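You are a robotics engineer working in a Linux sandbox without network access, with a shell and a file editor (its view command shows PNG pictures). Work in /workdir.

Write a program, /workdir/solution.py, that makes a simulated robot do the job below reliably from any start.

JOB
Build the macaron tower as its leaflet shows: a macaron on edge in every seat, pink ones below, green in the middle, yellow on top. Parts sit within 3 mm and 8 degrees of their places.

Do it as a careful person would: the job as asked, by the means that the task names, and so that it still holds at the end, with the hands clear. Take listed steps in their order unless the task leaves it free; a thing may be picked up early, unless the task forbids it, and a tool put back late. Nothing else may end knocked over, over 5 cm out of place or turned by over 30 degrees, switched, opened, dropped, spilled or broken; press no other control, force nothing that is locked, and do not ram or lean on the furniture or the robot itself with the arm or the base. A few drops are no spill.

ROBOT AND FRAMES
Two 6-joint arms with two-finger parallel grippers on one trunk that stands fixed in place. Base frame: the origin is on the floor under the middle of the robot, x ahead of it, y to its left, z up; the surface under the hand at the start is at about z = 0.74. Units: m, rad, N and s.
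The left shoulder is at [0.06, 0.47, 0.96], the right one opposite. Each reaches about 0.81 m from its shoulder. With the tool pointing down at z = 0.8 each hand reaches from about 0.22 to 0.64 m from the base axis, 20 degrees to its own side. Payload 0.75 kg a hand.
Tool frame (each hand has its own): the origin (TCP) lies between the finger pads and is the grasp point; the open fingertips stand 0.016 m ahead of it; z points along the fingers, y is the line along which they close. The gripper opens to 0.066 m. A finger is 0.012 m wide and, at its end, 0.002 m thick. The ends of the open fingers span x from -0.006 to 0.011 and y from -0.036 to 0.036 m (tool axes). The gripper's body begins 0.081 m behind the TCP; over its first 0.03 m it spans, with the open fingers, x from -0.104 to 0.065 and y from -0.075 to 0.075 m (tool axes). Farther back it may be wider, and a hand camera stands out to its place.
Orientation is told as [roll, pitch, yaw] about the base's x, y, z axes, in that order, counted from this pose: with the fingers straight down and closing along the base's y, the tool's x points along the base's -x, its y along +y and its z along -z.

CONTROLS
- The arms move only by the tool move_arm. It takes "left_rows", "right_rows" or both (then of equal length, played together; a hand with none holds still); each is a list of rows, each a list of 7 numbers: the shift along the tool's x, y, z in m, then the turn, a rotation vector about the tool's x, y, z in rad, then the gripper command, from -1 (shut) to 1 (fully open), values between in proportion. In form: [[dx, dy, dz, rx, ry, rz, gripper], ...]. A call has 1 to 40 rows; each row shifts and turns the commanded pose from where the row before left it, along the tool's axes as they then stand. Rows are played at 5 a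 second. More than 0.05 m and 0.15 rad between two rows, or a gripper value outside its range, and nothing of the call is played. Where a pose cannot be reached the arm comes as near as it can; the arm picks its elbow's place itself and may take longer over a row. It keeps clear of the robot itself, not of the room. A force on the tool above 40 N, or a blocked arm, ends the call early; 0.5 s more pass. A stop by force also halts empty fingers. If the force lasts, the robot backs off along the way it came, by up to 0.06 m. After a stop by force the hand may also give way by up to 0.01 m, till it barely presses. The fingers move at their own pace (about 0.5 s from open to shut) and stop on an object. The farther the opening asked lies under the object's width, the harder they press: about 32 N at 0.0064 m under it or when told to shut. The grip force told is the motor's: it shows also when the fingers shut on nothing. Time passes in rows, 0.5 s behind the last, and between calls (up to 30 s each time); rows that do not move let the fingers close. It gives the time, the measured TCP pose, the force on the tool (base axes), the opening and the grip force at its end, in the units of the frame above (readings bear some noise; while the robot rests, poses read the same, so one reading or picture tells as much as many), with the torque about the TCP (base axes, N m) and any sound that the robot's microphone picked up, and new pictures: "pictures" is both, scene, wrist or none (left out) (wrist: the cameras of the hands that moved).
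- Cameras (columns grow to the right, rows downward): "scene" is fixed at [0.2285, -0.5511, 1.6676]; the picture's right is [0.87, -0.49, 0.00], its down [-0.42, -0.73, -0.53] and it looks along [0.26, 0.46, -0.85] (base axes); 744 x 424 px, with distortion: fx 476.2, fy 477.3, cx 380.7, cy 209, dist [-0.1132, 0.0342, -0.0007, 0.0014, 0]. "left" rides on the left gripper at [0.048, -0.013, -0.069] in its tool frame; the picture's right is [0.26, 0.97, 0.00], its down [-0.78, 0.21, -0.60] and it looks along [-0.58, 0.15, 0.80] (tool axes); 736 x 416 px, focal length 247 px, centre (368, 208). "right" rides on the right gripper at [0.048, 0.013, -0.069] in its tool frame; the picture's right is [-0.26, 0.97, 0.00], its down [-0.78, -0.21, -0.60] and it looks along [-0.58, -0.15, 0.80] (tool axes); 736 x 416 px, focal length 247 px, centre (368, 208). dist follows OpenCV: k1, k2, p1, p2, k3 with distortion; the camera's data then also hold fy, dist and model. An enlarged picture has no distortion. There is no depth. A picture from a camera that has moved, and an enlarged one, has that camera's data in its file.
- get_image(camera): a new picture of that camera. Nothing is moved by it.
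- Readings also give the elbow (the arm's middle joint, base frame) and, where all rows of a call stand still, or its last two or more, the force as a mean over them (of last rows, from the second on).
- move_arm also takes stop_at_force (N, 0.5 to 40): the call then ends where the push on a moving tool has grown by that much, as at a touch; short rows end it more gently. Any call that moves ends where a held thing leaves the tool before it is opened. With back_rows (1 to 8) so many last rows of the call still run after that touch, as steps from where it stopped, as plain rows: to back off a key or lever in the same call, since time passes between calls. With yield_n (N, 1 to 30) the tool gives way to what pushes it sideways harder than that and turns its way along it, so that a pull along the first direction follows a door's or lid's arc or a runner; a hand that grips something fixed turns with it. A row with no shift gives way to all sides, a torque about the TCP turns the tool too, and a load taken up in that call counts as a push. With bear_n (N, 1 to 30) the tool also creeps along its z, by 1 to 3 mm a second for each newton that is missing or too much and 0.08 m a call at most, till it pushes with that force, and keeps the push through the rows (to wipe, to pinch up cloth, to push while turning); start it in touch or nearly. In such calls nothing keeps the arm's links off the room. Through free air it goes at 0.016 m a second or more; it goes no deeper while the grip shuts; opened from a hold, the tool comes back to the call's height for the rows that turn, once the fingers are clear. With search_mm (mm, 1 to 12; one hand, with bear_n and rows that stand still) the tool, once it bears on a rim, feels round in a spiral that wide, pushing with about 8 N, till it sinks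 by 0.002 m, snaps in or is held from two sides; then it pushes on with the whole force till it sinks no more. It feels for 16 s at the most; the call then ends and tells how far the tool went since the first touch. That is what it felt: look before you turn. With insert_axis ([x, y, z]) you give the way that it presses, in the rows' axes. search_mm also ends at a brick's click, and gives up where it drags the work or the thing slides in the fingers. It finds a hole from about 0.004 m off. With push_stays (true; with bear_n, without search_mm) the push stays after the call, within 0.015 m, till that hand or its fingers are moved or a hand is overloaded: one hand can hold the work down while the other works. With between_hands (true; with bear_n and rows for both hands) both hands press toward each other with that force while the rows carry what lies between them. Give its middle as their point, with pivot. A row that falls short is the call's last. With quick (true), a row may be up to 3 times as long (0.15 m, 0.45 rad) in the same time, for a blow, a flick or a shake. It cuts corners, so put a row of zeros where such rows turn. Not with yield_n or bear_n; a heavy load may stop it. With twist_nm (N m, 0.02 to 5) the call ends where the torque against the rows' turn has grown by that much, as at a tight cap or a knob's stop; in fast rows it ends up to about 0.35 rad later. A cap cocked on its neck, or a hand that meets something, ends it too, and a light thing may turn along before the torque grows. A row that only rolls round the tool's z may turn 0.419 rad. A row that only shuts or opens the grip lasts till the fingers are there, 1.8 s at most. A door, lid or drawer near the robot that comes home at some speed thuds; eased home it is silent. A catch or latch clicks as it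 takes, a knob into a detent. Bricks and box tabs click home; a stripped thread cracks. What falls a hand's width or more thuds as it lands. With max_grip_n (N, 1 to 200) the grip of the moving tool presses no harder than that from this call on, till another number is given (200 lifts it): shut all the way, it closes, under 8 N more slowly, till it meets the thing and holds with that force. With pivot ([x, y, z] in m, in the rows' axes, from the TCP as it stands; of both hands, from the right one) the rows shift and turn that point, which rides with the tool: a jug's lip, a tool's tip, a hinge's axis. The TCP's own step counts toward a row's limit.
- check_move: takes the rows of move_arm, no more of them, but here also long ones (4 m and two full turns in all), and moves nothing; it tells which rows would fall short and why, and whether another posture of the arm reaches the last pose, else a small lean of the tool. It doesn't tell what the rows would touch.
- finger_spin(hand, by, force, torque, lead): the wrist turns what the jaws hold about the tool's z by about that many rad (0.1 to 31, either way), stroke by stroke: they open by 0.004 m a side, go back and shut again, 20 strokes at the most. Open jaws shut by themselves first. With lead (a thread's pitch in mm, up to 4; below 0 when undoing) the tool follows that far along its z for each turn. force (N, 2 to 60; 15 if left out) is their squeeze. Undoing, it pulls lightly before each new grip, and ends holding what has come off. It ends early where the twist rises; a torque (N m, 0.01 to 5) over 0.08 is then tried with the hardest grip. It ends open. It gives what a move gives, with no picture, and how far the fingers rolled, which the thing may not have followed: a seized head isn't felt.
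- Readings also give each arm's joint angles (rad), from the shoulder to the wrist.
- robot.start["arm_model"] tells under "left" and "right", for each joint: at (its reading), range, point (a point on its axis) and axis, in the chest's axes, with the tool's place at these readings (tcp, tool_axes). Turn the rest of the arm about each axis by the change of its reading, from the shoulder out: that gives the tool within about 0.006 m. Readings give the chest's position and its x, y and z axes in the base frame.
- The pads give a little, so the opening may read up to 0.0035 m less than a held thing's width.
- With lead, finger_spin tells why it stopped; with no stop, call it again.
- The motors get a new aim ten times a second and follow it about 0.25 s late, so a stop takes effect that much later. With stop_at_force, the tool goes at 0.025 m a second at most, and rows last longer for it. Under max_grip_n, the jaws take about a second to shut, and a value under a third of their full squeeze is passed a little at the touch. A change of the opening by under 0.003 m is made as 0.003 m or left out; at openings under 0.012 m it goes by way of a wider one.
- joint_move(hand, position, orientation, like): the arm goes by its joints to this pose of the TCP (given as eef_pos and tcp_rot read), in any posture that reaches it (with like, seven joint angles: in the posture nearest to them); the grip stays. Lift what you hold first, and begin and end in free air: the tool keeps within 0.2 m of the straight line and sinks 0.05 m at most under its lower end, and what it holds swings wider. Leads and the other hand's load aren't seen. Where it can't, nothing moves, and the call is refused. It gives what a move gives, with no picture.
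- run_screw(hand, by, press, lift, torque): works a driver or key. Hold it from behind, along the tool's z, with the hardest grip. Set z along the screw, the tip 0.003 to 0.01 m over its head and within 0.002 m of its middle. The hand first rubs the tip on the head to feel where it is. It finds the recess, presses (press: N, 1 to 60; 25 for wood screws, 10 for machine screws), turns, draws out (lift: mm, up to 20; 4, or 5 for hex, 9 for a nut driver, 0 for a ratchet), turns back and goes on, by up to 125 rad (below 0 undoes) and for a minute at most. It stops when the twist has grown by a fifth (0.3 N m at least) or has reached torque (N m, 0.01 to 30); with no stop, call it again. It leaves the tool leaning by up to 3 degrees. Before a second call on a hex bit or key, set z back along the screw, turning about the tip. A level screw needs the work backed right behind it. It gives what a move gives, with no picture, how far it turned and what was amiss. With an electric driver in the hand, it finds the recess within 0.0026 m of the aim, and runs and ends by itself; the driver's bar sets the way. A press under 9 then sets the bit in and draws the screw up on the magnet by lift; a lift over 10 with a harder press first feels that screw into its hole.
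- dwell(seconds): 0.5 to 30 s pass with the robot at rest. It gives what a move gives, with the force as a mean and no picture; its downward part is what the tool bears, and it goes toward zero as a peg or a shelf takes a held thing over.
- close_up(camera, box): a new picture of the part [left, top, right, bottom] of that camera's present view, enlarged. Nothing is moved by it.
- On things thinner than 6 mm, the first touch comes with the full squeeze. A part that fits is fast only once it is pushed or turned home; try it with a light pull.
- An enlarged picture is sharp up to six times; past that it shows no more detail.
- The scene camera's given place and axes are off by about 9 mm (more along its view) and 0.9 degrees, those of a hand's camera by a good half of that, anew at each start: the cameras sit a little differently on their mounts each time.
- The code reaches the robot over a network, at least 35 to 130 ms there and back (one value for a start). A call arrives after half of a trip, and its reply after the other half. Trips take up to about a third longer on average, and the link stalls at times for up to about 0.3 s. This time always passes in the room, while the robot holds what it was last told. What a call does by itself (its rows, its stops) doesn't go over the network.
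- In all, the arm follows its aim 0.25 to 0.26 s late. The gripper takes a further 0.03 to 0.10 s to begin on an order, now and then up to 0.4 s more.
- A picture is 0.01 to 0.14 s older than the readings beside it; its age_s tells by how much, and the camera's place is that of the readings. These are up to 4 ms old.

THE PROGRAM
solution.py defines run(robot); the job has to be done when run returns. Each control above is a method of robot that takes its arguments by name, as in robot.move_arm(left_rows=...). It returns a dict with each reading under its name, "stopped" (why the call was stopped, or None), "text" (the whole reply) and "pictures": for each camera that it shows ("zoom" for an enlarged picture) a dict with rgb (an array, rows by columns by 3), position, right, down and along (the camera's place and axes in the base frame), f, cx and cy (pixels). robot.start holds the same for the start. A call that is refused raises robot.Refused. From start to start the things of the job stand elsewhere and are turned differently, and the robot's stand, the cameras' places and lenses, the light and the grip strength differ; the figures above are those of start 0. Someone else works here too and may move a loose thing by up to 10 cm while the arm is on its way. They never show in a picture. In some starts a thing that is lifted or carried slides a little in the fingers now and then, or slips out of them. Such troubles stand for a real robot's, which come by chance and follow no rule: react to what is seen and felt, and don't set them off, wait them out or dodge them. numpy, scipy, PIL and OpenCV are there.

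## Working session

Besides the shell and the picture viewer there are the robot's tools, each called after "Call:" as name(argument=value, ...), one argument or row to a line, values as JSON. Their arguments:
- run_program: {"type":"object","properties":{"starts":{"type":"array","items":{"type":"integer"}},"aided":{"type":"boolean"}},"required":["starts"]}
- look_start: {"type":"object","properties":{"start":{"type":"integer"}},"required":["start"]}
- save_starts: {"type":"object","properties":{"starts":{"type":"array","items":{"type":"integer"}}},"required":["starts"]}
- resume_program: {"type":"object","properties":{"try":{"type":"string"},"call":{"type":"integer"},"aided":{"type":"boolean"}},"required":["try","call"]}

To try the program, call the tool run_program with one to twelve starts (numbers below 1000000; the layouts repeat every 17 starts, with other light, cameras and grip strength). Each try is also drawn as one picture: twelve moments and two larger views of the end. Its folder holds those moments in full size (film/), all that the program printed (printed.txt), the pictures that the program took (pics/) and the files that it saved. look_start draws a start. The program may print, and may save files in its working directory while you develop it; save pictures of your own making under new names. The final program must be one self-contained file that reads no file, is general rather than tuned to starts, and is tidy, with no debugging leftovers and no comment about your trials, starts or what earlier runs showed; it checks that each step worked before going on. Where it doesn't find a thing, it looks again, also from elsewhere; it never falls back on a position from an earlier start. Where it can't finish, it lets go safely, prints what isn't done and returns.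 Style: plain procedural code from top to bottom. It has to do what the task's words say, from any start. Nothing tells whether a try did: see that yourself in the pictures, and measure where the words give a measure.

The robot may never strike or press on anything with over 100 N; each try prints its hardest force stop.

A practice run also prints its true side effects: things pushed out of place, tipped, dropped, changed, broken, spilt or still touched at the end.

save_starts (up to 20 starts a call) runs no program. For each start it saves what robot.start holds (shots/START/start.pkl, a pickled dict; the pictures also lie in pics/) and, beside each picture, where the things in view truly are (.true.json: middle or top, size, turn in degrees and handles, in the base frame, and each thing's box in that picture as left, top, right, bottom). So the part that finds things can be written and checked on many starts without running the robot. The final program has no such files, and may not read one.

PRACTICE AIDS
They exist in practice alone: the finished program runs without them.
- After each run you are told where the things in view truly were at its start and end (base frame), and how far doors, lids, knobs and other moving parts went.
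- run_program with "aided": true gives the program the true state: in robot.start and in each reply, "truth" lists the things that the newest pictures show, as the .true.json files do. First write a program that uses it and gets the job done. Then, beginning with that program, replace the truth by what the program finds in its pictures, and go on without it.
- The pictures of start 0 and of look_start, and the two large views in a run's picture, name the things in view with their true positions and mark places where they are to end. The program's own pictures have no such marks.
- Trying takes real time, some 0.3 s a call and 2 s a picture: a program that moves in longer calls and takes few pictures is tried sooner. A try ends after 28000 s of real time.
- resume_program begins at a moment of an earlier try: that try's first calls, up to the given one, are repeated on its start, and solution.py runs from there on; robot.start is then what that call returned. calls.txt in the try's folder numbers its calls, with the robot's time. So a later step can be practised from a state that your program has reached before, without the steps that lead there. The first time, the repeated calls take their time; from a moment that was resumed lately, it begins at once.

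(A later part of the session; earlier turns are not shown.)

```bash
cd /workdir && ls && ls src dev runs && wc -l src/*.py
```

```text
__pycache__
dev
pics
runs
shots
solution.py
src
start0
dev:
an6.py
an6_2.pkl
an7.py
ba.py
ba2.pkl
ba2.py
ba3.pkl
ba3.py
ba4.py
ba5.py
ba6.py
ba_poses.pkl
balib.py
build.sh
common.py
e1.py
e2.py
e3.py
e4.py
e5.py
e6.py
e7.py
e8.py
e9.py
fin0.py
fin1.py
fin2.pkl
fin2.py
fin3.py
fin4.py
fit0.py
layouts.py
lib0.py
m1.jpg
mont.py
show.py
t_scene.py
trace.py

runs:
002_start1
003_start3
004_start2
005_start3
006_start3
007_start3
008_start3
009_start2
010_start4
010_start5
011_start4
012_start4
013_start4
014_start4

src:
10_math.py
20_solids.py
25_search.py
30_parts.py
40_arm.py
50_seeing.py
60_macarons.py
70_tiers.py
90_run.py
   61 src/10_math.py
  176 src/20_solids.py
   50 src/25_search.py
   83 src/30_parts.py
  150 src/40_arm.py
  203 src/50_seeing.py
  112 src/60_macarons.py
  122 src/70_tiers.py
   69 src/90_run.py
 1026 total
```

```bash
cd /workdir && cat src/00* src/10_math.py src/20_solids.py src/25_search.py 2>/dev/null
```

```text
import cv2
import numpy as np
from scipy.spatial import ConvexHull
from scipy.spatial.transform import Rotation

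MM = 0.001
DEG = np.pi / 180


# ---------------------------------------------------------------- poses (4 x 4 matrices)

def pose(shift=(0, 0, 0), turn=(0, 0, 0)):
    T = np.eye(4)
    T[:3, :3] = Rotation.from_rotvec(np.array(turn, float)).as_matrix()
    T[:3, 3] = shift
    return T


def rot_x(angle):
    return pose(turn=(angle, 0, 0))


def rot_y(angle):
    return pose(turn=(0, angle, 0))


def rot_z(angle):
    return pose(turn=(0, 0, angle))


def inv(T):
    return np.linalg.inv(T)


def apply(T, points):
    return np.asarray(points) @ T[:3, :3].T + T[:3, 3]


def turn_of(T):
    return Rotation.from_matrix(T[:3, :3]).as_rotvec()


def yaw_of(T):
    return np.arctan2(T[1, 0] - T[0, 1], T[0, 0] + T[1, 1])


def norm(v):
    return np.linalg.norm(v, axis=-1)


def wrap(angle, period=2 * np.pi):
    return (angle + period / 2) % period - period / 2



def raised(T, height):
    return pose((0, 0, height)) @ T


def azimuth_of(v):
    return np.arctan2(v[1], v[0])

# ---------------------------------------------------------------- shapes made of convex solids

def lathe(profile, sides):
    """Corners of a solid of revolution about z, from (radius, height) pairs in mm."""
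    a = np.arange(sides) * 2 * np.pi / sides
    return np.vstack([np.c_[r * np.cos(a), r * np.sin(a), np.full(sides, z)] for r, z in profile]) * MM


def box(x, y, z):
    return np.array([(a, b, c) for a in x for b in y for c in z]) * MM


def shape(solids, spacing=2.5 * MM, crease=35 * DEG, contrast=5):
    """The planes of convex solids, and points along their edges.

    Each edge point has its place, its direction, the normals on both sides, whether it is a crease, its weight,
    and the contrast from which an edge in a picture counts for it."""
    hulls, parts = [], []
    for corners in solids:
        hull = ConvexHull(corners)
        middle = corners.mean(0)
        hulls.append((np.unique(hull.equations.round(6), axis=0), middle, norm(corners - middle).max()))
        face, side = np.nonzero(hull.neighbors > np.arange(len(hull.neighbors))[:, None])
        n1, n2 = hull.equations[face, :3], hull.equations[hull.neighbors[face, side], :3]
        a, b = corners[hull.simplices[face, (side + 1) % 3]], corners[hull.simplices[face, (side + 2) % 3]]
        count = np.where((n1 * n2).sum(1) < 0.99999, np.maximum(1, np.round(norm(b - a) / spacing)), 0).astype(int)
        k = np.repeat(np.arange(len(count)), count)
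        along = np.concatenate([(np.arange(n) + 0.5) / n for n in count if n])[:, None]
        parts.append(np.c_[a[k] + along * (b - a)[k], ((b - a) / norm(b - a)[:, None])[k], n1[k], n2[k],
                           (n1 * n2).sum(1)[k] < np.cos(crease), np.minimum(1, norm(b - a)[k] / count[k] / spacing),
                           np.full(len(k), contrast)])
    return {'hulls': hulls, 'edges': np.vstack(parts)}


def blank(form):
    """A shape that hides what is behind it, but whose own edges are not looked for."""
    return {'hulls': form['hulls'], 'edges': form['edges'][:0]}


def joined(pieces):
    """One shape from (shape, pose) pairs."""
    hulls, edges = [], []
    for form, T in pieces:
        hulls += [(planes @ inv(T), apply(T, middle), radius) for planes, middle, radius in form['hulls']]
        e = form['edges']
        edges.append(np.hstack([apply(T, e[:, :3]), *(e[:, k:k + 3] @ T[:3, :3].T for k in (3, 6, 9)), e[:, 12:]]))
    return {'hulls': hulls, 'edges': np.vstack(edges)}


def gap_to(points, pieces, enough=0.02):
    """The least distance from the points to the (shape, pose) pairs, counted up to enough."""
    least = enough
    for form, T in pieces:
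        p = apply(inv(T), points)
        for planes, middle, radius in form['hulls']:
            near = p[norm(p - middle) < radius + enough]
            least = min(least, (near @ planes[:, :3].T + planes[:, 3]).max(1).min(initial=enough))
    return least


def hidden(points, eye, pieces):
    """Which points are hidden from the eye by the (shape, pose) pairs."""
    result = np.zeros(len(points), bool)
    for form, T in pieces:
        p, e = apply(inv(T), points), apply(inv(T), eye)
        ray = e - p
        for planes, middle, radius in form['hulls']:
            t = np.clip(((middle - p) * ray).sum(1) / (ray * ray).sum(1), 0, 1)
            k = np.nonzero((norm(p + t[:, None] * ray - middle) < radius) & ~result)[0]
            if len(k):
                slope = ray[k] @ planes[:, :3].T + 1e-12
                t = -(p[k] @ planes[:, :3].T + planes[:, 3] + 0.12 * MM) / slope
                result[k] = np.where(slope < 0, t, 0).max(1).clip(0) < np.where(slope > 0, t, 1).min(1).clip(None, 1)
    return result


def project(view, points):
    """Pixels and depths of points that are given in the frame of the view's camera pose."""
    p = apply(inv(view['pose']), points)
    depth = p[..., 2]
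    return p[..., :2] / np.maximum(depth, 0.005)[..., None] * view['f'] + view['centre'], depth


def in_picture(view, pixels, margin=2):
    height, width = view['rgb'].shape[:2]
    return ((pixels > margin) & (pixels < [width - 1 - margin, height - 1 - margin])).all(-1)


def outline(view, form, T, others=(), margin=2):
    """The edge points of a shape that the view shows."""
    e = form['edges']
    eye = view['pose'][:3, 3]
    ray = apply(inv(T), eye) - e[:, :3]
    front1, front2 = (ray * e[:, 6:9]).sum(1) > 0, (ray * e[:, 9:12]).sum(1) > 0
    e = e[(front1 ^ front2) | (front1 & (e[:, 12] > 0))]
    pixels, depth = project(view, apply(T, e[:, :3]))
    e = e[in_picture(view, pixels, margin) & (depth > 0.02)]
    return e[~hidden(apply(T, e[:, :3]), eye, [(form, T), *others])]


def view_of(picture):
    """A picture without distortion, with its camera's pose."""
    T = np.eye(4)
    T[:3, :3] = Rotation.from_matrix(np.c_[picture['right'], picture['down'], picture['along']]).as_matrix()
    T[:3, 3] = picture['position']
    rgb, f = np.ascontiguousarray(picture['rgb']), picture['f']
    centre = np.array([picture['cx'], picture['cy']]) - 0.5
    if picture.get('dist') is not None:
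        given = np.array([[f, 0, centre[0]], [0, picture.get('fy', f), centre[1]], [0, 0, 1]])
        plain = np.array([[f, 0, centre[0]], [0, f, centre[1]], [0, 0, 1]])
        rgb = cv2.undistort(rgb, given, np.array(picture['dist'], float), None, plain)
    return {'rgb': rgb, 'pose': T, 'f': f, 'centre': centre}


def normals_of(view, points, directions):
    """Pixels of edge points, and the edges' normals in the picture."""
    pixels = project(view, points)[0]
    d = project(view, points + 0.2 * MM * directions)[0] - pixels
    return pixels, d[..., ::-1] * [-1, 1] / (norm(d)[..., None] + 1e-9)


def edges_across(view, pixels, normals, reach, contrast):
    """Offsets and strengths (0 to 1) of the picture's edges along each normal."""
    if 'smooth' not in view:
        view['smooth'] = cv2.GaussianBlur(view['rgb'].astype(np.float32), (0, 0), 0.7)
    steps = np.arange(-reach - 2, reach + 2.1, 0.5)
    profile = 0
    for aside in (-1.5, 0, 1.5):
        at = (pixels + aside * normals[:, ::-1] * [-1, 1])[:, None] + steps[:, None] * normals[:, None]
        profile = profile + cv2.remap(view['smooth'], at.astype(np.float32), None, cv2.INTER_LINEAR,
                                      borderMode=cv2.BORDER_REPLICATE) / 3
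    slope = norm(profile[:, 3:] - profile[:, :-3]) / 1.5
    before, here, after = slope[:, :-2], slope[:, 1:-1], slope[:, 2:]
    peak = (here > before) & (here >= after)
    offsets = steps[1:-4] + 0.75 + 0.25 * np.where(peak, (before - after) / (before - 2 * here + after - 1e-6), 0)
    return offsets, peak * here ** 2 / (here ** 2 + contrast[:, None] ** 2)


def match(offsets, strengths, width):
    """For each edge point the likeliest offset, and how well the picture bears it out."""
    liking = strengths * np.exp(-0.5 * (offsets / width) ** 2)
    best = liking.argmax(1)[:, None]
    return np.take_along_axis(offsets, best, 1)[:, 0], np.take_along_axis(liking, best, 1)[:, 0]


def stepped(T, step):
    """The pose T moved by a shift and a turn about its own axes."""
    return T @ pose(step[:3], step[3:])


def fit(views, form, T, spread, others=(), widths=(4, 3, 2, 1.5, 1.2, 1, 1)):
    """Pulls a shape's edges onto the pictures' edges; spread tells how far each of its six freedoms may go.

    Gives the pose, the share of the outline that was found, and the pose's standard deviations."""
    start, spread = T, np.array(spread, float)
    for round_number, width in enumerate(widths):
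        if round_number % 3 == 0:
            outlines = [outline(view, form, T, others) for view in views]
        A = np.diag(1 / spread ** 2)
        b = -A @ np.r_[(inv(start) @ T)[:3, 3], turn_of(inv(start) @ T)]
        found = total = 0
        for view, edges in zip(views, outlines):
            if len(edges) < 5:
                continue
            points, directions, weights = edges[:, :3], edges[:, 3:6], edges[:, 13]
            pixels, normals = normals_of(view, apply(T, points), directions @ T[:3, :3].T)
            offset, liking = match(*edges_across(view, pixels, normals, int(2.5 * width + 1), edges[:, 14]), width)
            J = np.array([((project(view, apply(stepped(T, step), points))[0] - pixels) * normals).sum(1)
                          for step in np.eye(6) * 1e-5]).T / 1e-5
            w = weights * liking / width ** 2
            A, b = A + J.T @ (J * w[:, None]), b + J.T @ (w * offset)
            found, total = found + (weights * liking).sum(), total + weights.sum()
        T = stepped(T, np.linalg.solve(A, b))
    return T, found / (total + 3), np.sqrt(np.diag(np.linalg.inv(A)))


def edge_maps(view, blur):
    """For six directions, how near each pixel is to an edge across that direction."""
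    grey = cv2.GaussianBlur(view['rgb'].astype(np.float32), (0, 0), 0.9)
    gx, gy = cv2.Sobel(grey, -1, 1, 0) / 8, cv2.Sobel(grey, -1, 0, 1) / 8
    whole = (gx ** 2 + gy ** 2).sum(2)
    maps = []
    for angle in np.arange(6) * np.pi / 6:
        c, s = np.cos(angle), np.sin(angle)
        part = ((gx * c + gy * s) ** 2).sum(2).astype(np.float32)
        beside = [cv2.warpAffine(part, np.array([[1, 0, k * c], [0, 1, k * s]]), part.shape[::-1]) for k in (-1, 1)]
        edge = ((part >= np.maximum(*beside)) * (part / (whole + 1e-6)) ** 4 * part / (part + 16)).astype(np.float32)
        near = np.minimum(1, cv2.GaussianBlur(edge, (0, 0), blur) * blur * 2.5)
        maps.append(near - 0.7 * cv2.GaussianBlur(near, (0, 0), 3 * blur))
    return np.array(maps)


def edge_scores(view, maps, form, T, shifts, others=()):
    """How well the outline of a shape lies on the picture's edges when it is shifted from the pose T."""
    edges = outline(view, form, T, others, margin=-40)
    if len(edges) < 10:
        return np.zeros(len(shifts))
    edges = edges[np.searchsorted(np.cumsum(edges[:, 13]), np.linspace(0, edges[:, 13].sum(), 302)[1:-1])]
    points = apply(T, edges[:, :3])
    normals = normals_of(view, points, edges[:, 3:6] @ T[:3, :3].T)[1]
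    direction = np.round(np.arctan2(normals[:, 1], normals[:, 0]) / (np.pi / 6)).astype(int) % 6
    into_camera = inv(view['pose']).astype(np.float32)
    p = apply(into_camera, points.astype(np.float32)) + (shifts.astype(np.float32) @ into_camera[:3, :3].T)[:, None]
    scale = view['f'] / np.maximum(p[..., 2], 0.005)
    column, row = ((p[..., k] * scale + (view['centre'][k] + 0.5)).astype(int) for k in (0, 1))
    inside = (column > 1) & (column < maps.shape[2] - 2) & (row > 1) & (row < maps.shape[1] - 2)
    return (maps[direction, row * inside, column * inside] * inside).sum(1) / (0.5 * inside.sum(1) + 150)


def search(view, form, T, reach, yaws, others=(), heights=(0,), step=3 * MM, count=3):
    """The likeliest few poses of a shape that stands within reach of T, turned by one of the yaws."""
    maps = edge_maps(view, np.clip(0.5 * step * view['f'] / norm(T[:3, 3] - view['pose'][:3, 3]), 1, 6))
    tiles = int(np.ceil(reach / 0.07))
    middles = (2 * np.arange(tiles) + 1 - tiles) * reach / tiles
    line = np.arange(-reach / tiles, reach / tiles + step / 2, step)
    shifts = np.array([(x, y, z) for x in line for y in line for z in heights])
    starts = [pose((x, y, 0)) @ T @ rot_z(yaw) for x in middles for y in middles for yaw in yaws]
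    scores = np.array([edge_scores(view, maps, form, start, shifts, others) for start in starts])
    places = np.array([start[:3, 3] + shifts for start in starts])
    poses = []
    for _ in range(count):
        i, k = np.unravel_index(scores.argmax(), scores.shape)
        poses.append(pose(shifts[k]) @ starts[i])
        scores[norm((places - places[i, k])[..., :2]) < max(2.5 * step, reach / 10)] = -1
    return poses
```

```bash
cd /workdir && cat src/30_parts.py src/40_arm.py
```

```text
# ---------------------------------------------------------------- the parts (sizes in mm)

TABLE = 0.74
LEAN = 10 * DEG
MACARON_RADIUS = 20.5 * MM


def pocket(back_height):
    """A seat: x runs along it, y through the macaron's faces, z up from its floor."""
    walls = [np.array([(x, side * y, z) for x in (-20.4, 20.4)
                       for y, z in ((12.35, -3), (15.1, -3), (15.1, height), (12.35, height - 2))]) * MM
             for side, height in ((-1, back_height), (1, 10.75))]
    ends = [np.array([(side * x, y, z) for y in (-12.35, 12.35)
                      for x, z in ((9.7, 0), (9.7, -3), (20.4, -3), (20.4, 10.75))]) * MM for side in (-1, 1)]
    return walls + ends


def peg(height):
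    """The three-cornered peg on a column; one of its long faces looks along x."""
    return np.vstack([apply(rot_z(k * 120 * DEG), np.array([(6 - cut, side * (5.77 - 0.577 * cut), height + z)]) * MM)
                      for cut, z in ((0, 0), (0, 9.5), (1.8, 12)) for k in range(3) for side in (-1, 1)])


def tier(name, count, first, ring, floor, radius, column, solids):
    floors = [rot_z((first + 360 * k / count - 90) * DEG) @ pose((0, ring * MM, floor * MM)) @ rot_x(LEAN)
              for k in range(count)]
    solids = solids + [lathe([(16.1, floor - 3.3), (14, column)], 32)]
    solids += [apply(T, solid) for T in floors for solid in pocket(17.75)]
    return {'name': name, 'shape': shape(solids), 'radius': radius * MM, 'column': column * MM,
            'period': 360 / count * DEG, 'height': (column + 12) * MM,
            'seats': [T @ pose((0, 0, MACARON_RADIUS)) for T in floors]}


BASE = tier('base', 9, 30, 82, 18.4, 107, 68,
            [lathe([(107, 0), (107, 7.7), (103, 12)], 72), lathe([(98.3, 12), (98.3, 15)], 72), peg(68)])
MIDDLE = tier('middle tier', 6, 0, 58, 6.3, 78, 56, [lathe([(78, 0), (78, 3)], 72), peg(56)])
TOP = tier('top tier', 3, 30, 36, 6.3, 57, 56,
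           [lathe([(57.1, 0), (57.1, 3)], 72), lathe([(8, 56), (6, 60)], 24),
            lathe([(6, 60), (10.6, 67.7), (5.3, 77.7)], 24)])
TOP['height'] = 78 * MM
PEG = shape([peg(0)], 1 * MM, contrast=3)


MACARON_SOLID = apply(rot_x(90 * DEG), lathe([(r, side * z) for side in (-1, 1) for r, z in (
    (7, 11.5), (13, 11.15), (17.2, 9.9), (20.1, 7.6), (20.7, 5.7))], 32))
MACARON = shape([MACARON_SOLID], crease=90 * DEG, contrast=15)
SLOTS = [pose((x * 45.8 * MM, y * 51.9 * MM, 27.5 * MM)) for x in (-1, 0, 1) for y in (-1, 0, 1)]
SLOT_WALLS = blank(shape([box((-67.5, 67.5), (y + side * 12.5, y + side * 14.3), (4, 17))
                          for y in (-51.9, 0, 51.9) for side in (-1, 1)]))
RACK = {'name': 'rack', 'radius': 104 * MM, 'period': np.pi, 'height': 48 * MM, 'seats': SLOTS,
        'shape': joined([(shape([box((-69.6, 69.6), (-77.2, 77.2), (0, 4.3))], contrast=10), np.eye(4)),
                         (SLOT_WALLS, np.eye(4))])}
FULL_RACK = joined([(RACK['shape'], np.eye(4))] + [(MACARON, T) for T in SLOTS])


def finger_solids(opening):
    """Both fingers in the tool frame."""
    def inner(z):
        return 0.111 * (16 - z)

    wedge = [(x, y, z) for x, outer, z in ((9.2, 1.6, 16), (-0.9, 1.6, 16), (19.7, 27.1, -39.2), (-28.8, 24.7, -58))
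             for y in (inner(z), outer)]
    knuckle = [(x, y, z) for x, z in ((19.7, -39.2), (26.9, -45.3), (27.9, -49.3), (27.7, -53), (25.7, -55.8),
                                      (21.8, -58.5), (-10, -58.5)) for y in (inner(z), 26.7)]
    root = [(x, y, z) for x in (-30, 19) for y in (8, 27) for z in (-58, -81)]
    return [(np.array(solid) * MM + [0, opening / 2, 0]) * [1, side, 1]
            for side in (1, -1) for solid in (wedge, knuckle, root)]


def finger_shape(opening):
    """The fingers, with those of their edges that the hand's own camera shows well."""
    form = shape(finger_solids(opening), 1.5 * MM)
    x, _, z = form['edges'][:, :3].T
    form['edges'] = form['edges'][(z > -0.036) | ((z > -0.057) & ((x > 0.0205) | (x < -0.021)))]
    return form


def hand_shape(opening):
    """The fingers with the gripper's body and the camera."""
    body = [box((-104, 65), (-40, 40), (-200, -81)), box((-40, 40), (-75, 75), (-111, -81)),
            box((35, 62), (-28, 28), (-81, -62))]
    return shape(finger_solids(opening) + body, 4 * MM)


# ---------------------------------------------------------------- the arms

FINGERS_DOWN = rot_y(np.pi)
LOWER_LIMITS = np.array([-3.05, -1.81, 0.2, -3.05, -1.83, -3.05])
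UPPER_LIMITS = np.array([3.05, 1.22, 3.1, 3.05, 2.19, 3.05])
FULL_OPENING = 0.066


def tool_pose(hand, q):
    """Forward kinematics; both arms are counted with the right arm's signs."""
    return (pose(hand['shoulder']) @ rot_z(q[0]) @ rot_y(q[1]) @ pose((0.06, 0, 0.3)) @ rot_y(q[2])
            @ pose((0, 0, 0.3)) @ rot_z(q[3]) @ rot_y(q[4]) @ rot_z(q[5]) @ pose((0, 0, 0.1997)))


def joints_for(hand, T, like=None):
    """Inverse kinematics with the elbow up and the wrist as near to like as can be.

    Beyond the arm's length the elbow angle comes out under its limit."""
    wrist = T[:3, 3] - 0.1997 * T[:3, 2] - hand['shoulder']
    upper, kink = np.hypot(0.06, 0.3), np.arctan2(0.06, 0.3)
    bend = np.arccos(np.clip((wrist @ wrist - upper ** 2 - 0.09) / (0.6 * upper), -1, 1))
    waist = np.arctan2(wrist[1], wrist[0])
    lift = np.arctan2(norm(wrist[:2]), wrist[2]) - np.arctan2(0.3 * np.sin(bend), upper + 0.3 * np.cos(bend)) - kink
    M = (rot_z(waist) @ rot_y(lift + bend + kink))[:3, :3].T @ T[:3, :3]
    postures = [np.array([waist, lift, bend + kink, np.arctan2(s * M[1, 2], s * M[0, 2]),
                          s * np.arccos(np.clip(M[2, 2], -1, 1)), np.arctan2(s * M[2, 1], -s * M[2, 0])]) for s in (1, -1)]
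    return min(postures, key=lambda q: abs(q[3] - (0 if like is None else like[3])))


def note_readings(hand, reply):
    side = hand['side']
    T = np.eye(4)
    T[:3, :3] = Rotation.from_euler('xyz', reply[side + '_tcp_rot']).as_matrix()
    T[:3, 3] = reply[side + '_eef_pos']
    like = np.delete(reply[side + '_joint angles'], 2) * np.where([1, 0, 0, 1, 0, 1], -hand['sign'], 1)
    hand.update(read=T @ FINGERS_DOWN, opening=reply[side + '_opening'], reply=reply)
    hand['q'] = joints_for(hand, hand['read'], like)


def new_hand(robot, side):
    start = robot.start
    hand = {'robot': robot, 'side': side, 'sign': 1 if side == 'left' else -1, 'grip': 1.0, 'bias': np.eye(4),
            'shoulder': np.array(start['chest position']) + start['arm_model'][side]['point'][1],
            'lag': np.array([[0, 9, -5, 0, 2, 0], [5, 13, 8, 3, 3, 5]]).T * 0.001,
            'doubt': np.array([np.diag([0.006, 0.003]) ** 2] * 6)}
    note_readings(hand, start)
    lens = view_of(start['pictures'][side])
    hand.update(command=hand['read'], lens=lens, given=inv(hand['read']) @ lens['pose'])
    return hand


def play(hand, poses, **options):
    """Plays the commanded poses as rows; tells whether all were played."""
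    for first in range(0, len(poses), 40):
        rows = []
        for T in poses[first:first + 40]:
            step = inv(hand['command']) @ T
            rows.append([*step[:3, 3].tolist(), *turn_of(step).tolist(), hand['grip']])
            hand['command'] = T
        reply = hand['robot'].move_arm(**{hand['side'] + '_rows': rows}, **options)
        note_readings(hand, reply)
        if reply['stopped'] or 'out of reach' in reply['text']:
            hand['command'] = hand['read']
            return False
    return True


def rows_between(hand, q_from, q_to, speed):
    """Commanded poses along a straight line in joint space, at a speed of the TCP in m/s."""
    line = [tool_pose(hand, q_from + (q_to - q_from) * t) for t in np.linspace(0, 1, 9)]
    steps = [inv(a) @ b for a, b in zip(line, line[1:])]
    count = int(8 * max(max(norm(s[:3, 3]) * 5 / speed, norm(turn_of(s)) / min(0.14, 2 * speed)) for s in steps)) + 1
    return [tool_pose(hand, q_from + (q_to - q_from) * k / count) for k in range(1, count + 1)]


def follow(hand, path, speed, learn=True, **options):
    """Takes the joints' readings along a path.

    A joint rests off its command by its sag, and by its friction against the way it came. Both are taken up
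    beforehand, and a Kalman filter learns them from where the joint ends."""
    q, command, poses = hand['q'], joints_for(hand, hand['command'], hand['q']), []
    travelled = norm(path[-1][:3] - q[:3]) + 0.3 * np.abs(path[-1] - q)
    for goal in path:
        way = np.c_[np.ones(6), -np.clip((goal - q) / 0.002, -1, 1)]
        lag = (hand['lag'] * way).sum(1)
        poses += rows_between(hand, command, q - lag, 0.2) + rows_between(hand, q - lag, goal - lag, speed)
        q, command = goal, goal - lag
    played = play(hand, poses, **options)
    if played and learn:
        hand['doubt'][:, 0, 0] += (0.015 * travelled) ** 2 + 0.0005 ** 2
        hand['doubt'][:, 1, 1] += (0.001 * travelled) ** 2
        spread = np.einsum('jab,jb->ja', hand['doubt'], way)
        gain = spread / ((spread * way).sum(1) + 0.002 ** 2)[:, None]
        hand['lag'] += gain * (hand['q'] - q)[:, None]
        hand['doubt'] -= gain[:, :, None] * spread[:, None, :]
    return played


def tool_now(hand):
    """Where the tool truly is, as far as the last look tells."""
    return hand['read'] @ hand['bias']


def joints_to(hand, T, like=None):
    return joints_for(hand, T @ inv(hand['bias']), hand['q'] if like is None else like)


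def glide(hand, T, speed=0.04, **options):
    """A short move straight to a pose."""
    return follow(hand, [joints_to(hand, T)], speed, **options)


def line_up(hand, T, onward, tolerance=1 * MM):
    """Comes to a pose so that every joint's friction is already set for the move onward from there."""
    goal = joints_to(hand, T)
    before = goal - np.where(joints_to(hand, onward) > goal, 0.005, -0.005)
    for _ in range(4):
        if not follow(hand, [before, goal], 0.05):
            return False
        if norm((tool_now(hand) - T)[:3, 3]) < tolerance:
            break
    return True


def set_grip(hand, opening, force=200):
    hand['grip'] = float(np.clip(2 * opening / FULL_OPENING - 1, -1, 1))
    return play(hand, [hand['command']] * 3, max_grip_n=force)


def strain(hand, T):
    """How near the joints come to their limits at a pose, or the wrist to being straight; over 1 is too near."""
    q = joints_to(hand, T, np.zeros(6))
    room = np.minimum(q - LOWER_LIMITS, UPPER_LIMITS - q) / [0.1, 0.1, 0.22, 1.3, 0.08, 0.2]
    return float(np.exp(1 - room.min()) + 0.7 * np.exp(-(q[4] / 0.3) ** 2))


def travel(hand, T, height, speed=0.2):
    """Goes up to a height, across, and down to a pose."""
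    here = tool_now(hand)
    path = [joints_to(hand, raised(P, max(0, height - P[2, 3])), np.zeros(6)) for P in (here, T)]
    path = [q.clip(LOWER_LIMITS + [0, 0, 0.1, 0, 0, 0], UPPER_LIMITS - 0.04) for q in path]
    return follow(hand, path + [joints_to(hand, T, np.zeros(6))], speed)


def rest(hand, height, inward=10 * DEG):
    """Folds the arm in front of its shoulder."""
    heading = pose((*hand['shoulder'][:2], 1.0)) @ rot_z(-hand['sign'] * inward)
    return travel(hand, heading @ pose((0.26, 0, 0)) @ FINGERS_DOWN, height)
```

```bash
cd /workdir && cat src/50_seeing.py src/60_macarons.py
```

```text
# ---------------------------------------------------------------- finding things

UPRIGHT_SPREAD = [0.01, 0.01, 0.004, 0.01, 0.01, 0.1]
FREE_SPREAD = [0.02] * 3 + [0.1] * 3
WELL_SEEN = 0.5


def calibrate(hand, picture):
    """Finds where the hand's camera truly sits, from the fingers in its picture."""
    view, fingers = {**view_of(picture), 'pose': hand['given']}, finger_shape(hand['opening'])
    line = np.arange(-16, 17) * MM
    shifts = np.array([(x, y, z) for x in line for y in line for z in line])
    T = pose(shifts[edge_scores(view, edge_maps(view, 3), fingers, np.eye(4), shifts).argmax()])
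    T, score, _ = fit([view], fingers, T, [0.005] * 3 + [0.006] * 3, widths=(6, 5, 4, 3, 2, 1.5, 1, 1))
    hand['mount'] = inv(T) @ hand['given']
    trace('calibrate', hand['side'], T, score)
    return score > 0.55


def box_around(view, point, radius):
    """The part of a view that shows a ball, in the picture's proportions."""
    size = np.array(view['rgb'].shape[1::-1])
    middle, depth = project(view, point)
    half = size / 2 * np.clip(2 * radius * view['f'] / max(depth, 0.05) / size[1], 1 / 6, 1)
    middle = middle.clip(half, size - half)
    return np.r_[middle - half, middle + half].round().astype(int).tolist()


def snapshot(hand, point=None, radius=None):
    """A view from the hand's camera; with a point and a radius, enlarged to that ball."""
    robot, side = hand['robot'], hand['side']
    if point is None:
        view = view_of(robot.get_image(camera=side)['pictures'][side])
    else:
        whole = {**hand['lens'], 'pose': tool_now(hand) @ hand['mount']}
        view = view_of(robot.close_up(camera=side, box=box_around(whole, point, radius))['pictures']['zoom'])
    hand['read'] = view['pose'] @ inv(hand['given'])
    hand['q'] = joints_for(hand, hand['read'], hand['q'])
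    return {**view, 'pose': tool_now(hand) @ hand['mount']}


def locate(view, form, T, reach, yaws, others=(), heights=(-0.006, 0, 0.006), count=2):
    """The best fit of a shape near the pose T, and its score."""
    starts = search(view, form, T, reach, yaws, others, heights, 3 * MM if reach < 0.05 else 4 * MM, count)
    fits = [fit([view], form, start, FREE_SPREAD, others, (6, 5, 4, 3, 2, 1.5, 1.2, 1)) for start in starts]
    return max(fits, key=lambda result: result[1])[:2]


def upright(T, height):
    return pose((T[0, 3], T[1, 3], height)) @ rot_z(yaw_of(T))


def all_yaws(kind):
    return np.arange(-kind['period'] / 2, kind['period'] / 2 - DEG, 0.9 * MM / kind['radius'] / 0.06)


def find_in_scene(robot, view, kind, form, middle, reach):
    """Where the scene camera shows a thing on the table, or None."""
    starts = search(view, form, pose((*middle, TABLE)), reach, all_yaws(kind), step=5 * MM, count=6)
    fits = [fit([view], form, T, UPRIGHT_SPREAD, widths=(3, 2, 1.5, 1.5, 1, 1)) for T in starts]
    for T, rough, _ in sorted(fits, key=lambda result: -result[1])[:3]:
        part = box_around(view, raised(T, 0.02)[:3, 3], 1.3 * kind['radius'])
        zoom = view_of(robot.close_up(camera='scene', box=part)['pictures']['zoom'])
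        T, score = locate(zoom, form, T, 0.012, np.array([-6, 0, 6]) * DEG, heights=(0,))
        trace('scene', kind['name'], T, rough, score, view=zoom, form=form)
        if score > 0.45:
            return upright(T, TABLE)
    return None


def new_thing(kind, T):
    thing = {**kind, 'pose': T, 'filled': [None] * len(kind['seats']), 'keyed': False}
    thing['group'] = [thing]
    return thing


def pieces_of(things, skip=None):
    """The (shape, pose) pairs of things and their macarons; those in a tier lie too loosely to be measured by."""
    pieces = []
    for thing in things:
        form = MACARON if thing['name'] == 'rack' else blank(MACARON)
        pieces += [(thing['shape'], thing['pose'])]
        pieces += [(form, thing['pose'] @ seat) for seat, colour in zip(thing['seats'], thing['filled'])
                   if colour and seat is not skip]
    return pieces


def move_group(thing, T):
    change = T @ inv(thing['pose'])
    for member in thing['group']:
        member['pose'] = change @ member['pose']


def look(hand, thing, others=(), far=False, radius=None):
    """Measures a thing against the hand, and gives the view, or None where it isn't seen.

    Things stand upright at a known height, so the rest of the difference is the error of the hand's readings."""
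    view = snapshot(hand, *([raised(thing['pose'], 0.03)[:3, 3], radius] if radius else []))
    tool, known = tool_now(hand), thing['pose']
    form = joined([(piece, inv(known) @ T) for piece, T in pieces_of(thing['group'])])
    others = [(finger_shape(hand['opening']), tool), *others]
    if hand.get('held') is not None:
        others.append((MACARON, tool @ hand['held']))
    T, score = locate(view, form, known, 0.018, np.array([-4, 0, 4]) * DEG, others)
    if far or score < WELL_SEEN:
        wide = locate(view, form, known, 0.13, all_yaws(thing), others, (-0.008, 0.008), 4)
        T, score = max((T, score), wide, key=lambda result: result[1])
    trace('look', thing['name'], inv(known) @ T, score, view=view, form=form, at=T, others=others)
    if score < WELL_SEEN or T[2, 2] < np.cos(12 * DEG):
        return None
    turned = abs(wrap(yaw_of(T) - yaw_of(known))) > 9 * DEG
    change = upright(T if turned else known, 0) @ inv(T)
    change[:3, 3] = tool[:3, 3] - change[:3, :3] @ tool[:3, 3]
    change = raised(change, known[2, 3] - (change @ T)[2, 3])
    thing['keyed'] &= not turned
    move_group(thing, change @ T)
    hand['bias'] = hand['bias'] @ inv(tool) @ change @ tool
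    return {**view, 'pose': change @ view['pose']}


def viewpoint(hand, point, height, swing=0, back=0.11):
    """A pose from which the hand's camera shows a point between the open fingers."""
    away = point - hand['shoulder']
    back = max(back, norm(away[:2]) - 0.53)
    return pose((*point[:2], height)) @ rot_z(azimuth_of(away) + swing) @ pose((-back, 0, 0)) @ FINGERS_DOWN


def safe_height(world):
    """A height at which the TCP takes a macaron over everything."""
    return max(thing['pose'][2, 3] + thing['height'] for thing in world['things']) + 0.07


def inspect(hand, world, thing):
    """Looks at a thing from some way off, and again from elsewhere till it is seen."""
    set_grip(hand, FULL_OPENING)
    for rise, swing in ((0, 0), (0.05, 0.5), (0.05, -0.5)):
        height = max(safe_height(world), 0.92) + rise
        travel(hand, viewpoint(hand, thing['pose'][:3, 3], height, swing), height)
        view = look(hand, thing, far=True)
        if view:
            return view
    return None


def read_key(hand, thing):
    """Turns a tier's pose by whole seats till the model's peg lies on the true one."""
    top = pose((0, 0, thing['column']))
    view = snapshot(hand, (thing['pose'] @ top)[:3, 3], 0.03)
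    turns = [rot_z(angle) for angle in np.arange(0, 119 * DEG, thing['period'])]
    scores = [fit([view], PEG, thing['pose'] @ top @ turn, [0.001] * 3 + [0.005] * 3, widths=(5, 4, 3, 2, 1.5, 1.5))[1]
              for turn in turns]
    thing['pose'] = thing['pose'] @ turns[np.argmax(scores)]
    thing['keyed'] = max(scores) > 1.2 * sorted(scores)[-2]
    trace('key', thing['name'], np.array(scores), view=view, form=PEG, at=thing['pose'] @ top)
    return thing['keyed']


def tint(view, T, others):
    """The middle colour of the shells of a macaron at the pose T, as logarithms of red, green and blue."""
    points = apply(T, MACARON_SOLID[MACARON_SOLID[:, 2] > 0] * 0.9)
    eye = view['pose'][:3, 3]
    pixels = project(view, points)[0]
    pixels = pixels[in_picture(view, pixels) & ~hidden(points, eye, others)].round().astype(int)
    return np.log(np.median(view['rgb'][pixels[:, 1], pixels[:, 0]], axis=0) + 1) if len(pixels) > 10 else None


def greenness(hand, view, rack):
    """For each macaron of a full rack, its place on the way from pink (0) by yellow to green (1)."""
    poses = [rack['pose'] @ seat for seat in rack['seats']]
    fingers = (finger_shape(hand['opening']), tool_now(hand))
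    tints = [tint(view, T, [fingers] + [(MACARON, P) for P in poses if P is not T]) for T in poses]
    if any(value is None for value in tints):
        return None
    trace('tints', np.array(tints))
    values = np.array(tints) @ [-1, 1, 0]
    return (values - values.min()) / np.ptp(values)


def see_held(hand, view):
    """Measures the macaron between the fingers; tells whether it is there."""
    view, fingers = {**view, 'pose': hand['mount']}, [(finger_shape(hand['opening']), np.eye(4))]
    line = np.arange(-12, 13, 1.5) * MM
    shifts = np.array([(x, 0, z) for x in line for z in line])
    start = hand['held']
    moved = pose(shifts[edge_scores(view, edge_maps(view, 2), MACARON, start, shifts, fingers).argmax()]) @ start
    T, score, _ = max((fit([view], MACARON, P, [0.003] * 3 + [0.03, 1e-4, 0.03], fingers) for P in (start, moved)),
                      key=lambda result: result[1])
    trace('held', inv(start) @ T, T[:3, 3], score, view=view, form=MACARON, at=T, others=fingers)
    if score > 0.4:
        hand['held'] = T
    return score > 0.4


def seat_error(hand, view, thing, index):
    """How far the macaron in a seat is from where it should be, as a share of what is allowed."""
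    seat = thing['seats'][index]
    others = [(finger_shape(hand['opening']), tool_now(hand)), *pieces_of(thing['group'], seat)]
    T, score, _ = fit([view], MACARON, thing['pose'] @ seat, [0.003] * 3 + [0.08, 1e-4, 0.08], others)
    off = inv(thing['pose'] @ seat) @ T
    trace('seated', thing['name'], index, off, score, view=view, form=MACARON, at=T, others=others)
    return max(norm(off[:3, 3]) / (3 * MM), norm(turn_of(off)) / (8 * DEG)) if score > 0.4 else np.inf


# ---------------------------------------------------------------- moving macarons

SOFT_GRIP = 3.5
# The tool's pose in the macaron's frame, its width, and the openings on the way to it and on letting it go.
BY_FACES = {'tool': FINGERS_DOWN @ pose((-4 * MM, 0, -17.5 * MM)), 'width': 23 * MM, 'before': 37 * MM, 'after': 29 * MM}
BY_RIM = {'tool': rot_z(90 * DEG) @ FINGERS_DOWN @ pose((-4 * MM, 0, -14 * MM)), 'width': 41 * MM,
          'before': 51 * MM, 'after': 47 * MM}


def best_way(hand, ways, opening, obstacles):
    """Of the ways (tool poses, penalty), the number of the one that suits the arm and leaves the hand most room."""
    points = hand_shape(opening)['edges'][:, :3]
    costs = np.array([max(strain(hand, T) for T in poses) + penalty for poses, penalty in ways])
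    for k in np.argsort(costs)[:12]:
        at = np.vstack([apply(T, points) for T in ways[k][0]])
        gap = min(gap_to(at, obstacles), at[:, 2].min() - TABLE)
        costs[k] += 0.5 * np.exp(-gap / (2.5 * MM)) - 100
    trace('way', costs.min() + 100)
    return costs.argmin()


def spins():
    """The turns that leave a macaron as it is."""
    return [(rot_z(flip) @ rot_y(spin), spin ** 2) for flip in (0, np.pi) for spin in np.arange(-50, 51, 10) * DEG]


def home_in(hand, thing, goal, back):
    """Brings the tool to the pose that goal(view) gives, from the side back of it; tells whether it got there."""
    for attempt in range(5):
        view = look(hand, thing)
        end = goal(view) if view else None
        if end is None:
            return False
        start = pose(back) @ end
        miss = inv(start) @ tool_now(hand)
        trace('miss', miss)
        if norm(miss[:3, 3]) > 0.05 or not line_up(hand, start, end):
            return False
        if norm(miss[:3, 3]) < 4 * MM and norm(turn_of(miss)) < 2.5 * DEG:
            done = all(glide(hand, pose(share * back) @ end) for share in (0.45, 0))
            trace('end', inv(end) @ tool_now(hand))
            return done
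    return False


def back_off(hand, way, distances):
    start = tool_now(hand)
    return all(glide(hand, pose(way * distance) @ start, max(0.04, 2 * distance)) for distance in distances)


def holds(hand, width):
    return abs(hand['opening'] - width) < 3.5 * MM


def take(hand, world, thing, index, hold):
    """Lifts a macaron out of its seat; tells whether it is in the hand."""
    seat = thing['seats'][index]
    place, up = thing['pose'] @ seat, (thing['pose'] @ seat)[:3, 2]
    ways = [([raised(place @ spin @ hold['tool'], height) for height in (0, 0.045)], penalty) for spin, penalty in spins()]
    grasp = spins()[best_way(hand, ways, hold['before'], pieces_of(world['things'], seat))][0] @ hold['tool']
    set_grip(hand, hold['before'])
    if not (travel(hand, pose(0.045 * up) @ place @ grasp, safe_height(world))
            and home_in(hand, thing, lambda view: thing['pose'] @ seat @ grasp, 0.022 * up)):
        return False
    set_grip(hand, 0, SOFT_GRIP)
    trace('grip', hand['opening'])
    if not holds(hand, hold['width']):
        set_grip(hand, hold['before'])
        back_off(hand, up, (0.025,))
        return False
    hand.update(held=inv(hold['tool']), colour=thing['filled'][index])
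    thing['filled'][index] = None
    return back_off(hand, up, (0.012, 0.03)) and holds(hand, hold['width'])


def put(hand, world, thing, index, hold):
    """Sets the held macaron into a seat, and tells whether it sits well."""
    seat = thing['seats'][index] @ pose((0, 0, 1.5 * MM))
    place, up = thing['pose'] @ seat, (thing['pose'] @ seat)[:3, 2]
    ways = [([pose(height * up) @ place @ spin @ inv(hand['held']) for height in (0, 0.045)], penalty)
            for spin, penalty in spins()]
    spin = spins()[best_way(hand, ways, hold['after'], pieces_of(world['things']))][0]

    def goal(view):
        return thing['pose'] @ seat @ spin @ inv(hand['held']) if see_held(hand, view) else None

    if not (travel(hand, pose(0.045 * up) @ place @ spin @ inv(hand['held']), safe_height(world))
            and home_in(hand, thing, goal, 0.021 * up)):
        return False
    set_grip(hand, hold['after'])
    thing['filled'][index], hand['held'] = hand['colour'], None
    back_off(hand, up, (0.012, 0.035))
    view = look(hand, thing)
    return bool(view) and seat_error(hand, view, thing, index) < 0.9


def fill(world, tier, colour, hold):
    """Fills the seats of a tier; each hand brings the macarons of its rack to the seats on its side."""
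    def leftward(index):
        return -(tier['pose'] @ tier['seats'][index])[1, 3]

    seats = sorted(range(len(tier['seats'])), key=leftward)
    for hand, rack in zip(world['hands'], world['racks']):
        for slot in [k for k, held in enumerate(rack['filled']) if held == colour]:
            seat = seats.pop(0)
            trace('=====', colour, hand['side'], slot, seat)
            if not (take(hand, world, rack, slot, hold) and put(hand, world, tier, seat, hold)):
                return False
        rest(hand, safe_height(world))
    return True
```

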